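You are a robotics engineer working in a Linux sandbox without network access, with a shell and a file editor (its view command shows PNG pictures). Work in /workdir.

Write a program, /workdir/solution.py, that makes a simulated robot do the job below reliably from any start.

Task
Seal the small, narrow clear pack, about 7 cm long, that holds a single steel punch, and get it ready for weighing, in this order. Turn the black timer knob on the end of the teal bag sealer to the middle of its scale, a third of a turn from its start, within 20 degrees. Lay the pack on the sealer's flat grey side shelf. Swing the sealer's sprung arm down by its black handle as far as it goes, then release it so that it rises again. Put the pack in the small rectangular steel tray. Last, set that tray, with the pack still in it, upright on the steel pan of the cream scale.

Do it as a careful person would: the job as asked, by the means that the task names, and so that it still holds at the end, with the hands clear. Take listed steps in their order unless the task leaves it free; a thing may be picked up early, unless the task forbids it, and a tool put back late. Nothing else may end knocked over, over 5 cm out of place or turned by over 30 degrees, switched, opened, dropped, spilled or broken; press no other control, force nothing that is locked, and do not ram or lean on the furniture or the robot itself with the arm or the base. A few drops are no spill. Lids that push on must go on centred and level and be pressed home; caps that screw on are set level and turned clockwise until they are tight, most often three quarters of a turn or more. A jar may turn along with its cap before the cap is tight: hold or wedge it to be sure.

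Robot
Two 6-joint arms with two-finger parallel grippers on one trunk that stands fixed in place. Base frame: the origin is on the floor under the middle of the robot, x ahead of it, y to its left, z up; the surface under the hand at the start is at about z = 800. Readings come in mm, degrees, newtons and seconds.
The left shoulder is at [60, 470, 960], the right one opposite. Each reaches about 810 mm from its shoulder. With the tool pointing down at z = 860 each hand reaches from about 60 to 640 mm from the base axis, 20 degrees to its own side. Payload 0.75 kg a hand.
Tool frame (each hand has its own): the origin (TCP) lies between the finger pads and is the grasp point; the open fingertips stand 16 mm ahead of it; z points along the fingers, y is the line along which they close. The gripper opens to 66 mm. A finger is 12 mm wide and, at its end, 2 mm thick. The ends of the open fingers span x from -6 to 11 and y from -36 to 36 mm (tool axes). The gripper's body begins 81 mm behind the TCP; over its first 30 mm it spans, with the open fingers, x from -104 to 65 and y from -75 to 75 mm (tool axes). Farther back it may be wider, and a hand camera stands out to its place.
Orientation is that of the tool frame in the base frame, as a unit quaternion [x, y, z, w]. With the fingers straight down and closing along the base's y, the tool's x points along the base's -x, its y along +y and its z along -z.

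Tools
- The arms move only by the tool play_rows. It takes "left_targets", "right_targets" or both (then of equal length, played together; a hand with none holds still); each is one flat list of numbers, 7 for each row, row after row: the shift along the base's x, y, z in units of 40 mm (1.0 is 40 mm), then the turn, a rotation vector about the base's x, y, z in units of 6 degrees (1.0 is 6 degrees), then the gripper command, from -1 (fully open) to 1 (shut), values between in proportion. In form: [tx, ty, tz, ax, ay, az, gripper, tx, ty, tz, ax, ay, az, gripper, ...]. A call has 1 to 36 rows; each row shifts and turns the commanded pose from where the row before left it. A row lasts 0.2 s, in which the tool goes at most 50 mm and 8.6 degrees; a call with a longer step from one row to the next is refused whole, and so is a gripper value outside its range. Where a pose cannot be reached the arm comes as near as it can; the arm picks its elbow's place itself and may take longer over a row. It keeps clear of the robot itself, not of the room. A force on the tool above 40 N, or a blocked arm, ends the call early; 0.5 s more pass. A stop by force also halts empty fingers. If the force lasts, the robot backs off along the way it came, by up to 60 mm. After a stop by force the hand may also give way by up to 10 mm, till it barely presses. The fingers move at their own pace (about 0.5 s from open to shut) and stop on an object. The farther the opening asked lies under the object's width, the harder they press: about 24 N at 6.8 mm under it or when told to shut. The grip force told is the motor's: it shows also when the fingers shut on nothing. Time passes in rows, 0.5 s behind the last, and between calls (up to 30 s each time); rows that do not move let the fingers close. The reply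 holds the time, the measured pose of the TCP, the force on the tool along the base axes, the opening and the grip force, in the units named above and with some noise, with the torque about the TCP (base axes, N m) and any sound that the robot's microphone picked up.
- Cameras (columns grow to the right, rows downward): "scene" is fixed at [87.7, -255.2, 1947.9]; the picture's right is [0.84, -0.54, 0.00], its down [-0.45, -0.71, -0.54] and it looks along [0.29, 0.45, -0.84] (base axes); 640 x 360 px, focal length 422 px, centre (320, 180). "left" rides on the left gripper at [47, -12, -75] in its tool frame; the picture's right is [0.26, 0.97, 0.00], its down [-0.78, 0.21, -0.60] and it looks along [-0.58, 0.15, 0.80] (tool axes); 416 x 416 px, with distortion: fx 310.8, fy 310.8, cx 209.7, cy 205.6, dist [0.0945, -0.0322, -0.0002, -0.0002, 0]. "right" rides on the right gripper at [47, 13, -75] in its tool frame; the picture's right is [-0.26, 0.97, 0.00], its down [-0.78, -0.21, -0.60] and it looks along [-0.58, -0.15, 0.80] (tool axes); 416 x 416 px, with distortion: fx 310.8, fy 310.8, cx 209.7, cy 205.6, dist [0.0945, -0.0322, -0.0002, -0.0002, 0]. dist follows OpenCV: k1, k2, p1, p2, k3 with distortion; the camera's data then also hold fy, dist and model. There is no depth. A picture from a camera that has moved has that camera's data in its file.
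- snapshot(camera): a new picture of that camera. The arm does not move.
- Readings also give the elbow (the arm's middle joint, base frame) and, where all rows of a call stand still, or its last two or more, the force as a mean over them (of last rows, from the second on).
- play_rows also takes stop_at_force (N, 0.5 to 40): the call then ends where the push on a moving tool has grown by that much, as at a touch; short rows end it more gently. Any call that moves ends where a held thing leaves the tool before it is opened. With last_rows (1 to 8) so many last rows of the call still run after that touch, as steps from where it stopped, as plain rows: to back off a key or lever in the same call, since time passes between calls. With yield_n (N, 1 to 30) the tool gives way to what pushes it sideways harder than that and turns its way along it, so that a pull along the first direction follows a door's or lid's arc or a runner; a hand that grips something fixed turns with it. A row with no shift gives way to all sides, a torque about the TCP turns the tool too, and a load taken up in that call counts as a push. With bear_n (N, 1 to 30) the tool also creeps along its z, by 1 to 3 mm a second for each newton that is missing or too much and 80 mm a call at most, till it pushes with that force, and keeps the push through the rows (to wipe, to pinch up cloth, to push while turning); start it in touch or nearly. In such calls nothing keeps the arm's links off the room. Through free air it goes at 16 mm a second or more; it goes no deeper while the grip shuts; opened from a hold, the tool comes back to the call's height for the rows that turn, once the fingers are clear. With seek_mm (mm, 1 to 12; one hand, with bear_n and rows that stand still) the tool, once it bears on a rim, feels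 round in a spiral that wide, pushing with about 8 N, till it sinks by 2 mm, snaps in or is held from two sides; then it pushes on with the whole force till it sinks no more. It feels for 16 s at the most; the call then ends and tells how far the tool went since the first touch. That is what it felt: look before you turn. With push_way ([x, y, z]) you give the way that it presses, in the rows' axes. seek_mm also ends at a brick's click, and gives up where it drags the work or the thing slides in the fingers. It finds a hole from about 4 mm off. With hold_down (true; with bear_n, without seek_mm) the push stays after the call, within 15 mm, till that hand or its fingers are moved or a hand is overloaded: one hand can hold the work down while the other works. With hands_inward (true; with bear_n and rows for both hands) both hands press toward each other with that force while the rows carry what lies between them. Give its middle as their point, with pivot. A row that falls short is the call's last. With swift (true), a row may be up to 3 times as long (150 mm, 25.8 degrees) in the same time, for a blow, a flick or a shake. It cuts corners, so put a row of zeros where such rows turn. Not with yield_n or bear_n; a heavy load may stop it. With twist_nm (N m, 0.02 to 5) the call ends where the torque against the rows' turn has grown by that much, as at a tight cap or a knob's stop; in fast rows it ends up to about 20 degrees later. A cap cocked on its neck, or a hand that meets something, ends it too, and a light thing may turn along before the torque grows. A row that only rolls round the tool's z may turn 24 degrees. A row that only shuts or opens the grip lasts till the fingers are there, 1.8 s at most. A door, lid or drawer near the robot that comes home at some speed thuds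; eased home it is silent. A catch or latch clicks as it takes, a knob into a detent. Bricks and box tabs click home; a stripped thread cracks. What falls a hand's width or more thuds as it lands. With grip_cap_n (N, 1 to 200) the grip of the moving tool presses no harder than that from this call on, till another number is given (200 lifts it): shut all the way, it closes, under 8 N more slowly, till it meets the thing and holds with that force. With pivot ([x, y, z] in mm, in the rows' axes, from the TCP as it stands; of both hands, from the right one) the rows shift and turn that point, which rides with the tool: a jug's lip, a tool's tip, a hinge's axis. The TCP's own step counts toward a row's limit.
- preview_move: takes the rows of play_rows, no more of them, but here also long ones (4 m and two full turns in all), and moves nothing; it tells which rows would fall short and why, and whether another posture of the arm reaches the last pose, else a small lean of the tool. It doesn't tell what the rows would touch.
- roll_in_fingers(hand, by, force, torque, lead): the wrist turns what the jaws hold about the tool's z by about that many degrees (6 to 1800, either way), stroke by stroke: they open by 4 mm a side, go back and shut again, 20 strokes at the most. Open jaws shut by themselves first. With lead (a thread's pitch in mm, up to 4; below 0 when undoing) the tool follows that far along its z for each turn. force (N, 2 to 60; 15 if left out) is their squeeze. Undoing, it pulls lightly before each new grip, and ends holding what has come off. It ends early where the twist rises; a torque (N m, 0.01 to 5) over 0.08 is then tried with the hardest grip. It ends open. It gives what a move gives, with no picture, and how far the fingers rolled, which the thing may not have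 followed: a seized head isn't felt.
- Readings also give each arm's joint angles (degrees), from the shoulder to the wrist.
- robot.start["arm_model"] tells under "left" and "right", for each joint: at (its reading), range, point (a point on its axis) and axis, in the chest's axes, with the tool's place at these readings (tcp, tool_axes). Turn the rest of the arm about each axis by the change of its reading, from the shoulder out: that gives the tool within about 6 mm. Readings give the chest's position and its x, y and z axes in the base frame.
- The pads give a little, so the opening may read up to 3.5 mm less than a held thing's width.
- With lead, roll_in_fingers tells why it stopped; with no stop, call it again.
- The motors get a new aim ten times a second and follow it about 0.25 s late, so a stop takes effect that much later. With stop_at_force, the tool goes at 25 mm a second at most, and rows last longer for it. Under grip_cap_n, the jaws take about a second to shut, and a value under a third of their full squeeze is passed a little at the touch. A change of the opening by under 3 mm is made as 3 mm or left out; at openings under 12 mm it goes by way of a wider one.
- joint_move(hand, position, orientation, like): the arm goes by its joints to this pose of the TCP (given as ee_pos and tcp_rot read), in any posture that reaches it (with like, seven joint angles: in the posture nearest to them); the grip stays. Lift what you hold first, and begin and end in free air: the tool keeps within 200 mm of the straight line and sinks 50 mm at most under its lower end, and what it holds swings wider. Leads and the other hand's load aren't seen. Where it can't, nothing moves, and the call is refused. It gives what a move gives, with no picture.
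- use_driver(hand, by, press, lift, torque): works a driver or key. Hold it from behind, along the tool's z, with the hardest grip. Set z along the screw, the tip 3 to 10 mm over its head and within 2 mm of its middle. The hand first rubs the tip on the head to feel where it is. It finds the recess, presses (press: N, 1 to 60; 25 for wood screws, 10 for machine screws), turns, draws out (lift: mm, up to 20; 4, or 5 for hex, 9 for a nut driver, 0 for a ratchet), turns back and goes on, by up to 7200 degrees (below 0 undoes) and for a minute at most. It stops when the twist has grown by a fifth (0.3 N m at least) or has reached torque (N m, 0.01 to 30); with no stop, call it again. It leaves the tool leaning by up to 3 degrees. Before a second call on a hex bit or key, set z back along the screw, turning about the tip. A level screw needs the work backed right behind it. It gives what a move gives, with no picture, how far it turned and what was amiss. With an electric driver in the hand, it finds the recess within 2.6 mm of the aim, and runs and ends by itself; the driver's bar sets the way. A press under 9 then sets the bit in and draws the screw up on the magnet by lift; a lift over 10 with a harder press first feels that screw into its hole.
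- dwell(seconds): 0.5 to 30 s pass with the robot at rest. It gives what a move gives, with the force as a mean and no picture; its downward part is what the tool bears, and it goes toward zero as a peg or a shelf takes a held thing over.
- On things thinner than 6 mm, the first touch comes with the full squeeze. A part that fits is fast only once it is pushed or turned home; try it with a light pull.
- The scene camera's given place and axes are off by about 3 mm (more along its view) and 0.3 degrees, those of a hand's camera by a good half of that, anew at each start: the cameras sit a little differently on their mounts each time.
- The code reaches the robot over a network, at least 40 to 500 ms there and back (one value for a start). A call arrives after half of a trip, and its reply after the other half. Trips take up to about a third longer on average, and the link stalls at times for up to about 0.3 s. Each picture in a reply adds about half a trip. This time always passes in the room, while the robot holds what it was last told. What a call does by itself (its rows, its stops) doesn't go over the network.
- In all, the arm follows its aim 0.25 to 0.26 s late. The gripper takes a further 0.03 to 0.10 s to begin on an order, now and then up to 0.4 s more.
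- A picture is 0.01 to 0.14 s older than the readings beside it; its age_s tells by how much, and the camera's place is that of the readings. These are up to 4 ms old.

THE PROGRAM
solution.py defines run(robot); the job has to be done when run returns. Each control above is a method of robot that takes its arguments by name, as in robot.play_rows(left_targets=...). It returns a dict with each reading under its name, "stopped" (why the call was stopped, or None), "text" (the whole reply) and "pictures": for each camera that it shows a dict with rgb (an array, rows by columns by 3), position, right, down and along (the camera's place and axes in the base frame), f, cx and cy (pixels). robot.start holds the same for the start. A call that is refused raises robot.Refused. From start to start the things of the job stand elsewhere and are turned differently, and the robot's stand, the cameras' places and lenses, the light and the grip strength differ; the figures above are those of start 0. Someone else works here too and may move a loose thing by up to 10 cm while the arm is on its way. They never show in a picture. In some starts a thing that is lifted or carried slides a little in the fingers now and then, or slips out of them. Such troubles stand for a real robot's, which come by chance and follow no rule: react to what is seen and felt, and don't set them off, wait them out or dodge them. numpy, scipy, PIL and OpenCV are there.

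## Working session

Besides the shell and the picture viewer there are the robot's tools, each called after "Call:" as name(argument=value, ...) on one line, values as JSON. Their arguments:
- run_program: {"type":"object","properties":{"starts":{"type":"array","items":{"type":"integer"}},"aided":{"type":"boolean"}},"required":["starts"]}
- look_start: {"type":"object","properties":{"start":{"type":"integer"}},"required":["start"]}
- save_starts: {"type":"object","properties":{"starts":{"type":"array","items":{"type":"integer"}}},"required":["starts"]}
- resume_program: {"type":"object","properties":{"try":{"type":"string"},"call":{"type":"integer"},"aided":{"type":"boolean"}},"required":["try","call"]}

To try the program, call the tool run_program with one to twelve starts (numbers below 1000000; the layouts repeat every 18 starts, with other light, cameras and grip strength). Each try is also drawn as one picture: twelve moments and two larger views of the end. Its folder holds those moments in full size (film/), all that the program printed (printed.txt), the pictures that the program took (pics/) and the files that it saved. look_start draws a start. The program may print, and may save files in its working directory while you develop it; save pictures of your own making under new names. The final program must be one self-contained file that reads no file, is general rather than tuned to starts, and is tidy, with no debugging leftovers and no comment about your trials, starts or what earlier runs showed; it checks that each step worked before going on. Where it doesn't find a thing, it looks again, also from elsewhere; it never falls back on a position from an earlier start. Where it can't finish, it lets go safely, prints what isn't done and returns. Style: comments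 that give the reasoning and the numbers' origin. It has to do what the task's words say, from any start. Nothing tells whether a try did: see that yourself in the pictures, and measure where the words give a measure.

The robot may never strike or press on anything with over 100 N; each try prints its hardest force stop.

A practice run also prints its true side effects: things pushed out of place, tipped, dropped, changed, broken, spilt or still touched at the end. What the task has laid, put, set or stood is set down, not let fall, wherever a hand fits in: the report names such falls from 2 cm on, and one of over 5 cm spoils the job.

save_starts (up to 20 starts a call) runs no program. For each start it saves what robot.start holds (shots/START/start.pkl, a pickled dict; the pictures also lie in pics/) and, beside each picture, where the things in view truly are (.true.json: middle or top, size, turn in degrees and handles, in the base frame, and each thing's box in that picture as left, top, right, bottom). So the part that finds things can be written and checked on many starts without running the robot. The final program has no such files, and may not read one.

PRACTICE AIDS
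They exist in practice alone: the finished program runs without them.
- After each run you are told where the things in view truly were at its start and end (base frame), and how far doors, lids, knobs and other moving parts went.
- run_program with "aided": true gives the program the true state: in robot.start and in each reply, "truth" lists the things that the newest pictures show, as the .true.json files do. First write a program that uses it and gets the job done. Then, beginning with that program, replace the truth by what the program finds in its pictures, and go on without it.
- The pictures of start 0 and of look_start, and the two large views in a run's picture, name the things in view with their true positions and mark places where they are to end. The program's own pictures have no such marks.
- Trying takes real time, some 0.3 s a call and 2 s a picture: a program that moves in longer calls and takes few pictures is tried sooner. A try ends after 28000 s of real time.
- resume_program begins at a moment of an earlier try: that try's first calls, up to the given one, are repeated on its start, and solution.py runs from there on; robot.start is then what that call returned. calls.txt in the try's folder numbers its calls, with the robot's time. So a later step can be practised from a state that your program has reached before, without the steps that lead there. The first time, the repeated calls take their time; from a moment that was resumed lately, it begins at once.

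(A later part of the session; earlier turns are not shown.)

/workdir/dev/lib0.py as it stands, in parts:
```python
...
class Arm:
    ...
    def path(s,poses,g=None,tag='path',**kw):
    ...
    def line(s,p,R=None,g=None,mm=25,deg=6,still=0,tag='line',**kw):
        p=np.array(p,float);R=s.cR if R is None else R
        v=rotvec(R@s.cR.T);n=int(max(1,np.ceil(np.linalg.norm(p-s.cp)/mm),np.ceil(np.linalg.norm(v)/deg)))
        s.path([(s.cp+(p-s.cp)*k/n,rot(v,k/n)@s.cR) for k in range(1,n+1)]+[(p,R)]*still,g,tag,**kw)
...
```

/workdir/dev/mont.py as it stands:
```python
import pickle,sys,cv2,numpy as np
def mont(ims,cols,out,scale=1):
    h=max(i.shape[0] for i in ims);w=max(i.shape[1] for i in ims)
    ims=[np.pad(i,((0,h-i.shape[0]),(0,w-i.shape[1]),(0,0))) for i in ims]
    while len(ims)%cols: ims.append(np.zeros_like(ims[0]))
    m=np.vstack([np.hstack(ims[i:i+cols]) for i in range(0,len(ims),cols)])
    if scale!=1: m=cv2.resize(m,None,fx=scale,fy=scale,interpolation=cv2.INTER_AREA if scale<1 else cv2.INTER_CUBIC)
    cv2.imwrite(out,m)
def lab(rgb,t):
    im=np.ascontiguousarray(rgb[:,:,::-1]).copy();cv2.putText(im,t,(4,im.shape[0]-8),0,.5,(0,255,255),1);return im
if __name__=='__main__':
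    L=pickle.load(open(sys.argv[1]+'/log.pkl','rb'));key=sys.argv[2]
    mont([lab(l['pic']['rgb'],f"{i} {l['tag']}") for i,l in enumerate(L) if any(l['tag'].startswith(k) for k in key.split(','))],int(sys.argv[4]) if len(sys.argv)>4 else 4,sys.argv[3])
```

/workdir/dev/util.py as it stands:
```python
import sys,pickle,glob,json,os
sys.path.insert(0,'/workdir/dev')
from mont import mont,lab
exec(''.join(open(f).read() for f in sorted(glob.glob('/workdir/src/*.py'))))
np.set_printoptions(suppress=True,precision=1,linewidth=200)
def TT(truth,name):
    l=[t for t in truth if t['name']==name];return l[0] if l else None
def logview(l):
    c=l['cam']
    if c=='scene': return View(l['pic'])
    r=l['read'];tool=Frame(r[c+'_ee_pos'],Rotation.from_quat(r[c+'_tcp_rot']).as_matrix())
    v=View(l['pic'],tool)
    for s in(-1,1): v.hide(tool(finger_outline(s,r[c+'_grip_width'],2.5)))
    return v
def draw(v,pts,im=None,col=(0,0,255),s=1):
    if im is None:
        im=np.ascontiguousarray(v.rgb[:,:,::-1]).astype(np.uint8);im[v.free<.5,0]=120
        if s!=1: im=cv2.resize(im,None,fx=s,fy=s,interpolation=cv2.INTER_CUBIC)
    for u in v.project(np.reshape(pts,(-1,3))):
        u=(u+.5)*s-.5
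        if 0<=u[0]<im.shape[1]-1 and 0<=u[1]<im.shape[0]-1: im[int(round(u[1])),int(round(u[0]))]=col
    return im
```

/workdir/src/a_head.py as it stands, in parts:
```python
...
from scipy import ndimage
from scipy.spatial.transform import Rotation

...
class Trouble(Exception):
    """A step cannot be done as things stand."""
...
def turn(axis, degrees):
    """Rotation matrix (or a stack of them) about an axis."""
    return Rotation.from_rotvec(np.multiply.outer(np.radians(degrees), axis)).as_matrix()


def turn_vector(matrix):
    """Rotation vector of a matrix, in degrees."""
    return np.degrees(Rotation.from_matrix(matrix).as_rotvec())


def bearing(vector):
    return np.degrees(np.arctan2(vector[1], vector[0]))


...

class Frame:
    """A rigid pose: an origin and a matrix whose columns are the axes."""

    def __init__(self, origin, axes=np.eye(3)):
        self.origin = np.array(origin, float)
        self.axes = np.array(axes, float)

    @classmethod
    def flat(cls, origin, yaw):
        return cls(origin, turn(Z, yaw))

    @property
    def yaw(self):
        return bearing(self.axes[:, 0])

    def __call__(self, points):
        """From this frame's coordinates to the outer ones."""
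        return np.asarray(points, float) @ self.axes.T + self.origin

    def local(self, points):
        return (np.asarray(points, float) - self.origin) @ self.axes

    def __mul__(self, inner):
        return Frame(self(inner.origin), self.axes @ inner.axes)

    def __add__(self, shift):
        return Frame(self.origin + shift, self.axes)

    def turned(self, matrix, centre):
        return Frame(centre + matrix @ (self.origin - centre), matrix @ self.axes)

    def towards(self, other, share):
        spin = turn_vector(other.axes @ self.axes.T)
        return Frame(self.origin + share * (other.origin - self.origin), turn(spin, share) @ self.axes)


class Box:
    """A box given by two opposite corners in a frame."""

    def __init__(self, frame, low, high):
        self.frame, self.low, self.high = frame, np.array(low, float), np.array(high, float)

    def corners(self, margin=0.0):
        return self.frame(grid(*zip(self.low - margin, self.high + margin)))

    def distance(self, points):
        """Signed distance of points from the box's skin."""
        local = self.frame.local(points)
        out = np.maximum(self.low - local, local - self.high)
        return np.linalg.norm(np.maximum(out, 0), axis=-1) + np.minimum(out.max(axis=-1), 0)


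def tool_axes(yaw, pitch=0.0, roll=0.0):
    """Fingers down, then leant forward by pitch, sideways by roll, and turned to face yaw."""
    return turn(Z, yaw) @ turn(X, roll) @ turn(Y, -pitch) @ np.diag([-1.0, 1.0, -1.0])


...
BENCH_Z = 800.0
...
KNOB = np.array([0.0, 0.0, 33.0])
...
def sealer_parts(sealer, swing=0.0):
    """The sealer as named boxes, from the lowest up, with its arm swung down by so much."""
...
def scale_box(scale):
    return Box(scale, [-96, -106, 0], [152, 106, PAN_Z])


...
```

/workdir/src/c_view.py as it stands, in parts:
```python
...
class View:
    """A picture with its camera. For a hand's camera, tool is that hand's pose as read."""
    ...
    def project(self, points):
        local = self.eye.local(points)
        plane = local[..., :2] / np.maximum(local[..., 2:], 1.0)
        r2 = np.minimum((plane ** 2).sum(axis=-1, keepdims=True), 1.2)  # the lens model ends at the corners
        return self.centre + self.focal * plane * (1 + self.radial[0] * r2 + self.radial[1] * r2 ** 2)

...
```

```bash
cd /workdir && python3 - <<'E'
s=open('src/a_head.py').read()
a=s.index('class Frame:');b=s.index('class Box:')
s=s[:a]+'''class Frame:
    """A rigid pose, or a stack of them: an origin and a matrix whose columns are the axes."""

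    def __init__(self, origin, axes=np.eye(3)):
        origin, axes = np.array(origin, float), np.array(axes, float)
        stack = np.broadcast_shapes(origin.shape[:-1], axes.shape[:-2])
        self.origin, self.axes = np.broadcast_to(origin, stack + (3,)), np.broadcast_to(axes, stack + (3, 3))

    @classmethod
    def flat(cls, origin, yaw):
        return cls(origin, turn(Z, yaw))

    @classmethod
    def join(cls, frames):
        return cls(np.vstack([f.origin for f in frames]), np.vstack([f.axes.reshape(-1, 3, 3) for f in frames]))

    @property
    def yaw(self):
        return bearing(self.axes[..., 0])

    def __call__(self, points):
        """From this frame's coordinates to the outer ones."""
        return np.einsum("...ij,...j->...i", self.axes, np.asarray(points, float)) + self.origin

    def local(self, points):
        return (np.asarray(points, float) - self.origin) @ self.axes

    def inverse(self):
        return Frame(self.local(np.zeros(3)), self.axes.T)

    def __mul__(self, inner):
        return Frame(self(inner.origin), self.axes @ inner.axes)

    def __add__(self, shift):
        return Frame(self.origin + shift, self.axes)

    def __getitem__(self, index):
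        return Frame(self.origin[index], self.axes[index])

    def __len__(self):
        return len(self.origin)

    def turned(self, matrix, centre):
        return Frame(centre + matrix @ (self.origin - centre), matrix @ self.axes)

    def line_to(self, other, mm, degrees):
        """The poses of a straight move to another pose, in steps of at most that size."""
        shift, spin = other.origin - self.origin, turn_vector(other.axes @ self.axes.T)
        steps = int(max(np.linalg.norm(shift) / mm, np.linalg.norm(spin) / degrees)) + 1
        shares = np.arange(1, steps + 1) / steps
        return Frame(self.origin + np.outer(shares, shift), turn(spin, shares) @ self.axes)


'''+s[b:]
s=s.replace("return np.degrees(np.arctan2(vector[1], vector[0]))","return np.degrees(np.arctan2(vector[..., 1], vector[..., 0]))")
s=s.replace("turn(Y, -pitch) @","turn(-Y, pitch) @")
open('src/a_head.py','w').write(s)
E
cat > src/b_arm_model.py <<'E'


# ------------------------------------------------------------------- a model of the arms
# Lengths and limits are those of robot.start["arm_model"]. The left arm's upright joints read
# with the other sign; here all angles have the right arm's sense.

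SHOULDERS = {"left": np.array([60.0, 470.0, 960.0]), "right": np.array([60.0, -470.0, 960.0])}
JOINT_SIGNS = {"left": np.array([-1, 1, 1, -1, 1, -1]), "right": np.ones(6)}
UPPER_ARM, FOREARM, HAND = np.array([60.0, 0.0, 300.0]), 300.0, 200.0
JOINT_LOW = np.array([-175, -104, 2, -175, -105, -175])
JOINT_HIGH = np.array([175, 70, 178, 175, 126, 175])
REACH = 598.0  # shoulder to wrist: 606 at full stretch, less what it takes to make up for sag
WIDE_OPEN = 66.0

# The hand as balls (x, y, z, radius) in the tool frame. A finger's y counts from its pad.
FINGER_BALLS = np.array([(s * x, y, z, r) for s in (-1, 1)
                         for x, y, z, r in ((4, 0, 13, 3), (8, 4, -4, 6), (12, 8, -25, 9))])
HAND_BALLS = np.array([(x, y, -60, 17) for x in (-15, 15) for y in (-42, -14, 14, 42)]  # the fingers' roots
                      + [(0, y, -92, 24) for y in (-54, -18, 18, 54)]  # their rail
                      + [(53, y, -85, 14) for y in (-13, 13)]  # the hand's camera, either hand
                      + [(-80, 0, -124, 33), (-45, 0, -124, 25)]  # the box on the hand's back
                      + [(0, 0, z, 39) for z in (-130, -165, -200)], float)  # motor and wrist

FURNITURE = {"bench": Box(Frame([0, 0, 0]), [-999, -1999, 0], [1999, 1999, BENCH_Z]),
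             "deck": Box(Frame([0, 0, 0]), [-300, -600, 0], [180, 600, 833]),
             "pole": Box(Frame([0, 0, 0]), [-100, -40, 0], [-20, 40, 2000])}


def forward(hand, joints):
    """The elbow's place and the tool's pose for these joint angles."""
    q = np.transpose(joints)
    upper = turn(Z, q[0]) @ turn(Y, q[1])
    fore = upper @ turn(Y, q[2])
    elbow = SHOULDERS[hand] + upper @ UPPER_ARM
    axes = fore @ turn(Z, q[3]) @ turn(Y, q[4]) @ turn(Z, q[5])
    return elbow, Frame(elbow + FOREARM * fore[..., 2] + HAND * axes[..., 2], axes)


def unease(room, plenty):
    """A cost that is 0 with plenty of room, rises to 1 as the room runs out, and is then infinite."""
    return np.where(room > 0, np.clip(1 - room / plenty, 0, 1) ** 2, np.inf)


def postures(hand, tools):
    """Joint angles for a stack of tool poses and how awkward they are; index 0 or 1 is the wrist's side."""
    wrist = tools([0, 0, -HAND]) - SHOULDERS[hand]
    span, upper = np.linalg.norm(wrist, axis=1), np.linalg.norm(UPPER_ARM)
    bend = np.arccos(np.clip((span ** 2 - upper ** 2 - FOREARM ** 2) / (2 * upper * FOREARM), -1, 1))
    lean = np.arccos(wrist[:, 2] / span) - np.arctan2(FOREARM * np.sin(bend), upper + FOREARM * np.cos(bend))
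    crook = np.arctan2(UPPER_ARM[0], UPPER_ARM[2])
    arm = [bearing(wrist), np.degrees(lean - crook), np.degrees(bend + crook)]
    rest = (turn(Z, arm[0]) @ turn(Y, arm[1] + arm[2])).swapaxes(1, 2) @ tools.axes
    joints = np.array([np.stack(arm + [bearing(side * rest[:, :, 2]),
                                       side * np.degrees(np.arccos(rest[:, 2, 2].clip(-1, 1))),
                                       bearing(side * rest[:, 2] * [-1, 1, 0])], axis=1) for side in (1, -1)])
    spare = np.minimum(joints - JOINT_LOW, JOINT_HIGH - joints).min(axis=2)
    # A straight wrist is singular: there a small move of the tool spins the forearm.
    return joints, 2 * unease(REACH - span, 30) + unease(spare - 4, 20) + unease(np.abs(joints[..., 4]) - 10, 20)


def clearance(hand, joints, opening, boxes, touching=(), load=()):
    """The least gap between arm and boxes for each of a stack of postures.

    The fingers, and the balls of a load (tool frame), may touch the boxes that are named so.
    """
    elbow, tools = forward(hand, joints)
    finger = FINGER_BALLS + [0, opening / 2, 0, 0]
    tips = np.vstack([finger, finger * [1, -1, 1, 1], np.reshape(load, (-1, 4))])
    balls = np.vstack([tips, HAND_BALLS])
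    # A hand that is 3.5 degrees off its reading is 6 percent of the way from its tips off its place.
    radii = balls[:, 3] + 0.06 * np.linalg.norm(balls[:, :3], axis=1)
    wrist, shares = tools([0, 0, -HAND]), np.linspace(0.2, 1, 5)[:, None, None]
    centres = np.vstack([tools(balls[:, None, :3]), wrist + shares * (elbow - wrist),
                         elbow + shares[:3] * (SHOULDERS[hand] - elbow)])
    radii = np.r_[radii, np.full(8, 45.0)][:, None]
    gaps = [(box.distance(centres) - radii)[len(tips) * (name in touching):].min(axis=0) for name, box in boxes.items()]
    return np.min(gaps, axis=0)


def follow(hand, joints, path):
    """The postures along a finely stepped path of the tool, or None where the arm cannot follow it."""
    both, awkward = postures(hand, path)
    side = int(joints[4] < 0)
    if not np.isfinite(awkward[side]).all() or np.abs(np.diff(np.vstack([joints, both[side]]), axis=0)).max() > 40:
        return None
    return both[side]


def between(start, end, degrees):
    return np.linspace(start, end, int(np.abs(end - start).max() / degrees) + 2)


def route(hand, start, end, opening, boxes):
    """Postures that lead from one to another through free air, joined by straight moves of the joints."""
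    ends = np.array([start, end])
    need = min(25.0, clearance(hand, ends, opening, boxes).min() - 2)

    def free(a, b):
        return clearance(hand, between(a, b, 3), opening, boxes).min() > need

    if free(start, end):
        return [end]
    # Try by way of postures with the arm lifted or drawn in, and with the wrist as at either end.
    nodes = [start, end] + [np.r_[a[:3] + (0, -lift, bend), b[3:]].clip(JOINT_LOW + 5, JOINT_HIGH - 5)
                            for a in ends for b in ends
                            for lift, bend in ((10, 0), (25, 0), (45, 25), (15, -35), (30, -60))]
    length = np.array([[np.linalg.norm((a - b) * [3, 3, 2, 1, 1, 0.5]) + 20 for a in nodes] for b in nodes])
    while True:  # take the shortest way and strike out its blocked legs until it has none
        total, before = dijkstra(length, indices=0, return_predecessors=True)
        if np.isinf(total[1]):
            raise Trouble(f"the {hand} arm has no free way")
        way = [1]
        while way[0]:
            way.insert(0, before[way[0]])
        blocked = [leg for leg in zip(way, way[1:]) if not free(nodes[leg[0]], nodes[leg[1]])]
        if not blocked:
            return [nodes[i] for i in way[1:]]
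        for a, b in blocked:
            length[a, b] = length[b, a] = np.inf
E
sed -i 's/^from scipy.spatial.transform import Rotation/from scipy.sparse.csgraph import dijkstra\nfrom scipy.spatial.transform import Rotation/' src/a_head.py
cat > dev/t.py <<'E'
import sys;sys.path.insert(0,'/workdir/dev')
from util import *
L=pickle.load(open('runs/004_start5/log.pkl','rb'))
for l in L:
    if l['cam']=='scene': continue
    h=l['cam'];r=l['read'];q=np.delete(r[h+'_joint angles'],2)*JOINT_SIGNS[h]
    e,t=forward(h,q);j,a=postures(h,Frame.join([t]))
    print(l['tag'],t.origin-r[h+'_ee_pos'],e-r[h+'_elbow'],np.abs(j[int(q[4]<0),0]-q).max().round(2),q,a.ravel(),clearance(h,q[None],66,{**FURNITURE,**sealer_parts(Frame([321,200,800]))}))
# check the lever boxes against pictures
ims=[]
for s in (3,5,8,14):
    v=View(pickle.load(open(f'shots/{s}/start.pkl','rb'))['pictures']['scene'])
    t=json.load(open(f'shots/{s}/pics/000_scene.true.json'))['things'];k=np.array(TT(t,'sealing time dial')['centre'])-KNOB
    im=cv2.resize(v.rgb[:,:,::-1].astype(np.uint8),None,fx=4,fy=4,interpolation=cv2.INTER_CUBIC)
    for n,b in {**sealer_parts(Frame(k)),'s':scale_box(Frame(k+[283,-299,0]))}.items():
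        u=(v.project(b.corners())+.5)*4-.5
        for i in range(8):
            for j in (1,2,4):
                if i&j==0: cv2.line(im,tuple(u[i].astype(int)),tuple(u[i+j].astype(int)),(0,0,255),1)
    c=(v.project(k+[200,-60,100])*4).astype(int);im=np.pad(im,((450,450),(450,450),(0,0)));ims.append(im[c[1]:c[1]+900,c[0]:c[0]+900])
mont(ims,2,'pics/a.png')
E
python3 dev/t.py
```

```text
high [ 0.3 -0.6  0.2] [ 0.  -0.7 -0.1] 0.0 [-58.1  -6.3  95.1   8.2  87.6 -58.2] [ 0. inf] [71.1]
knob30_120_0 [ 0.1 -0.3 -0.5] [ 0.5 -0.5  0.3] 0.0 [-69.5  -5.2 126.6  35.8  53.2 -89.9] [0. 0.] [42.7]
knob45_80_0 [ 0.4 -0.5 -0.4] [ 0.2 -0.7  0.4] 0.0 [ -76.9    3.8  135.2   63.2   50.3 -123.2] [0. 0.] [50.]
knob45_50_0 [ 0.4 -0.4  0. ] [0.  0.  0.4] 0.0 [ -72.4    8.3  134.6   69.3   45.8 -127.3] [0. 0.] [24.7]
knob45_50_30 [ 0.2 -0.3 -0.7] [ 0.6 -0.8  0. ] 0.0 [-76.8  23.2 116.   54.8  70.1 -97.8] [0. 0.] [23.5]
knob45_50_-30 [ 0.2 -0.5 -0.2] [ 0.4 -0.2  0.4] 0.0 [ -65.8    3.1  148.5  109.4   28.9 -174.9] [inf  0.] [22.7]
knob55_50_0 [ 0.3 -0.6 -0.3] [ 0.3 -0.  -0.1] 0.0 [ -78.3   13.8  136.7   80.1   54.5 -143.6] [0. 0.] [13.4]
knob45_30_0 [-0.  -0.5 -0.3] [-0.2 -0.1  0.5] 0.0 [ -69.7   11.3  133.8   72.7   43.7 -129.6] [0. 0.] [11.6]
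pack20_200 [0.2 0.5 0.2] [-0.   0.3  0.1] 0.0 [59.6  4.8 99.2 -0.1 56.1 -0.2] [ 0. inf] [160.4]
pack20_120 [-0.4  0.3 -0.7] [ 0.2  0.6 -0.2] 0.0 [ 59.6  14.4 101.3   0.   44.9  -0.2] [ 0. inf] [98.1]
pack20_70 [-0.1  0.7 -0.4] [ 0.3  0.1 -0.3] 0.0 [ 59.6  21.3 100.3   0.4  38.6  -0.4] [ 0. inf] [53.5]
pack40_70 [ 0.2  0.2 -0.8] [ 0.7  0.3 -0.4] 0.0 [ 59.5  14.9 122.5  -1.5   2.5   1.7] [inf inf] [43.]
pack20_45 [-0.3  0.5 -0.9] [-0.1  0.5 -0.9] 0.0 [59.6 25.1 99.4 -1.1 35.8  0.9] [ 0. inf] [28.9]
tray20_200 [ 0.3  0.6 -0. ] [0.4 0.6 0.3] 0.0 [ 45.7 -22.5 127.    0.1  55.4  -0.1] [ 0. inf] [159.3]
tray20_120 [ 0.3  0.1 -0.6] [ 0.5  0.4 -0.1] 0.0 [ 45.6 -10.9 132.3   0.1  38.6  -0.2] [ 0. inf] [103.]
tray20_70 [ 0.4  0.4 -0.2] [-0.4  0.4 -0.6] 0.0 [ 45.6  -1.7 133.2   0.1  28.6  -0.2] [ 0. inf] [56.1]
tray40_70 [ 0.3  0.4 -0.5] [ 0.2  0.6 -0. ] 0.0 [ 45.8  -6.7 152.4   1.4  -5.9  -1.3] [inf inf] [46.7]
tray20_45 [ 0.3 -0.2 -0.4] [-0.1  0.1 -0.1] 0.0 [ 45.6   3.3 132.7   0.6  24.5  -0.3] [0.1 inf] [32.8]
```

View /workdir/pics/a.png

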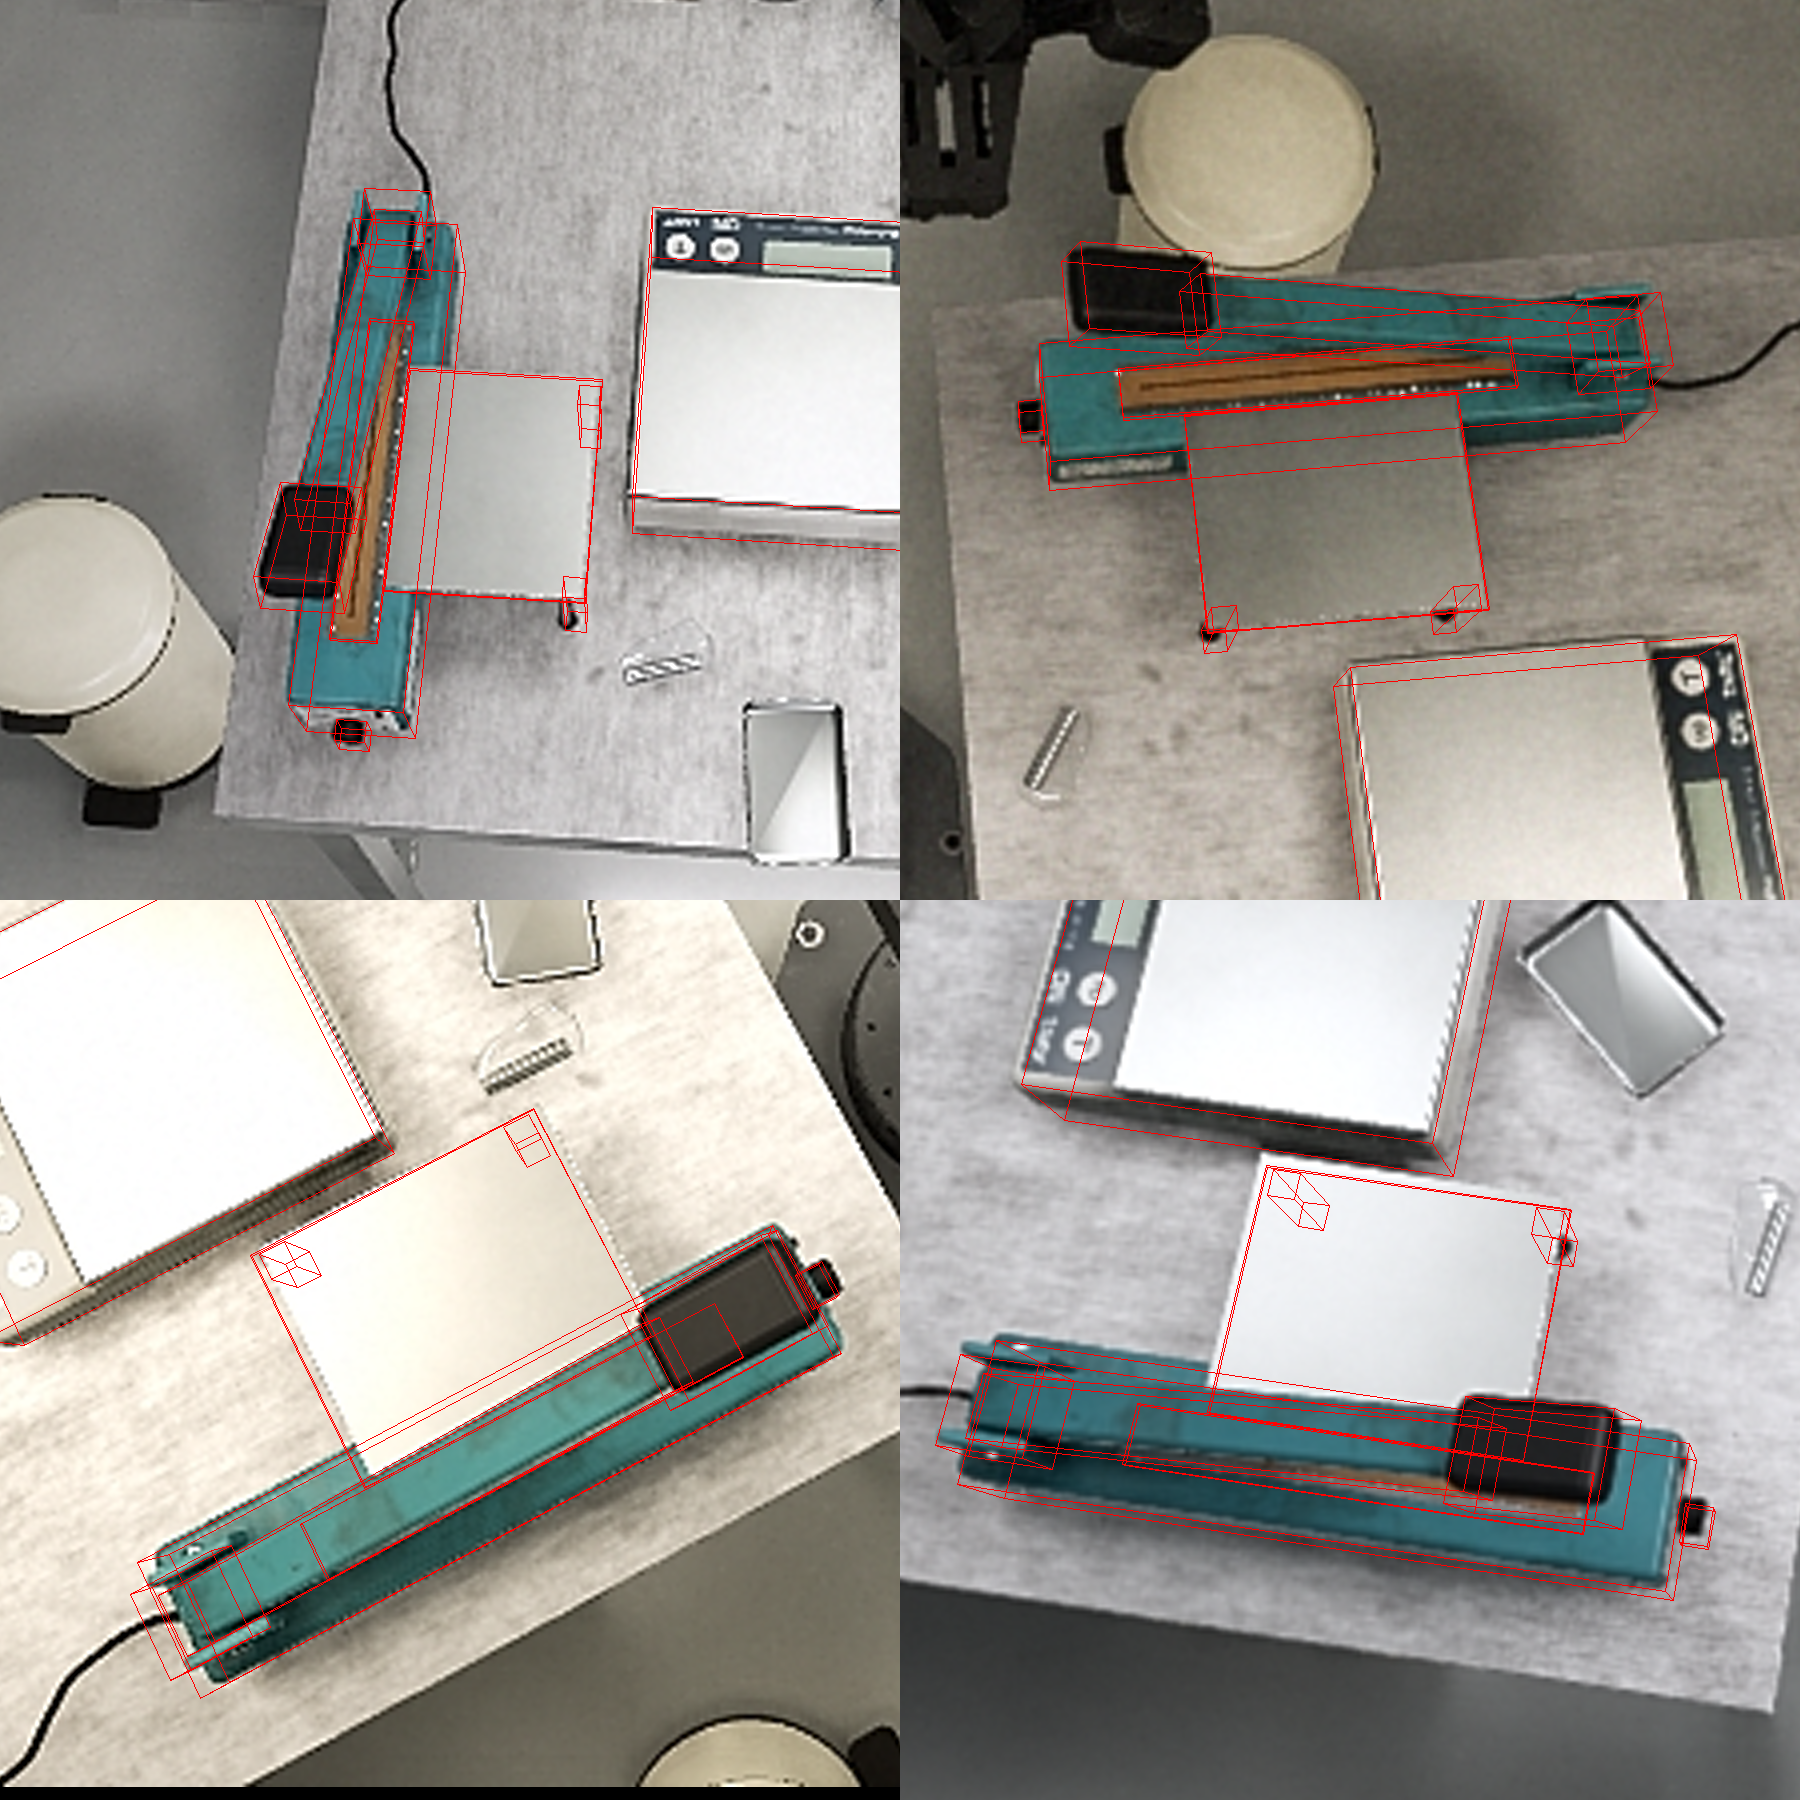

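```bash
cd /workdir && cat >> dev/util.py <<'E'
def shot(s):
    d=pickle.load(open(f'/workdir/shots/{s}/start.pkl','rb'));t=json.load(open(f'/workdir/shots/{s}/pics/000_scene.true.json'))['things']
    return d,t
def rect(v,fr,hx,hy,px):
    P=np.stack([*np.meshgrid(np.arange(-hx,hx,px),np.arange(-hy,hy,px),indexing='ij')],-1);P=np.concatenate([P,0*P[...,:1]],-1)
    return cv2.remap(v.rgb,v.project(fr(P)).astype(np.float32),None,cv2.INTER_CUBIC).clip(0,255).astype(np.uint8)
def packpose(t):
    if 'yaw' in t: return Frame.flat(t['centre'],t['yaw']+90)
    c=np.array(t['corners'])[:,:2];c=c-c.mean(0);return Frame.flat(t['centre'],bearing(np.linalg.svd(c)[2][0]))
E
cat > dev/t.py <<'E'
import sys;sys.path.insert(0,'/workdir/dev')
from util import *
a=[];b=[]
for s in range(36):
    d,t=shot(s);v=View(d['pictures']['scene'])
    tr=TT(t,'small parts tray');a.append(lab(rect(v,Frame.flat([*tr['centre'][:2],820],tr['yaw']),85,62,.8),str(s)))
    p=TT(t,'wrapped punch');b.append(lab(rect(v,packpose(p),60,62,.8),str(s)))
mont(a+b,12,'pics/a.png')
E
python3 dev/t.py; python3 dev/mont.py runs/004_start0 tray pics/b.png 5;python3 dev/mont.py runs/004_start5 tray pics/c.png 5; python3 -c "
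import cv2,numpy as np
cv2.imwrite('pics/b.png',np.vstack([cv2.imread('pics/b.png'),cv2.imread('pics/c.png')]))"
```

```text
(no output)
```

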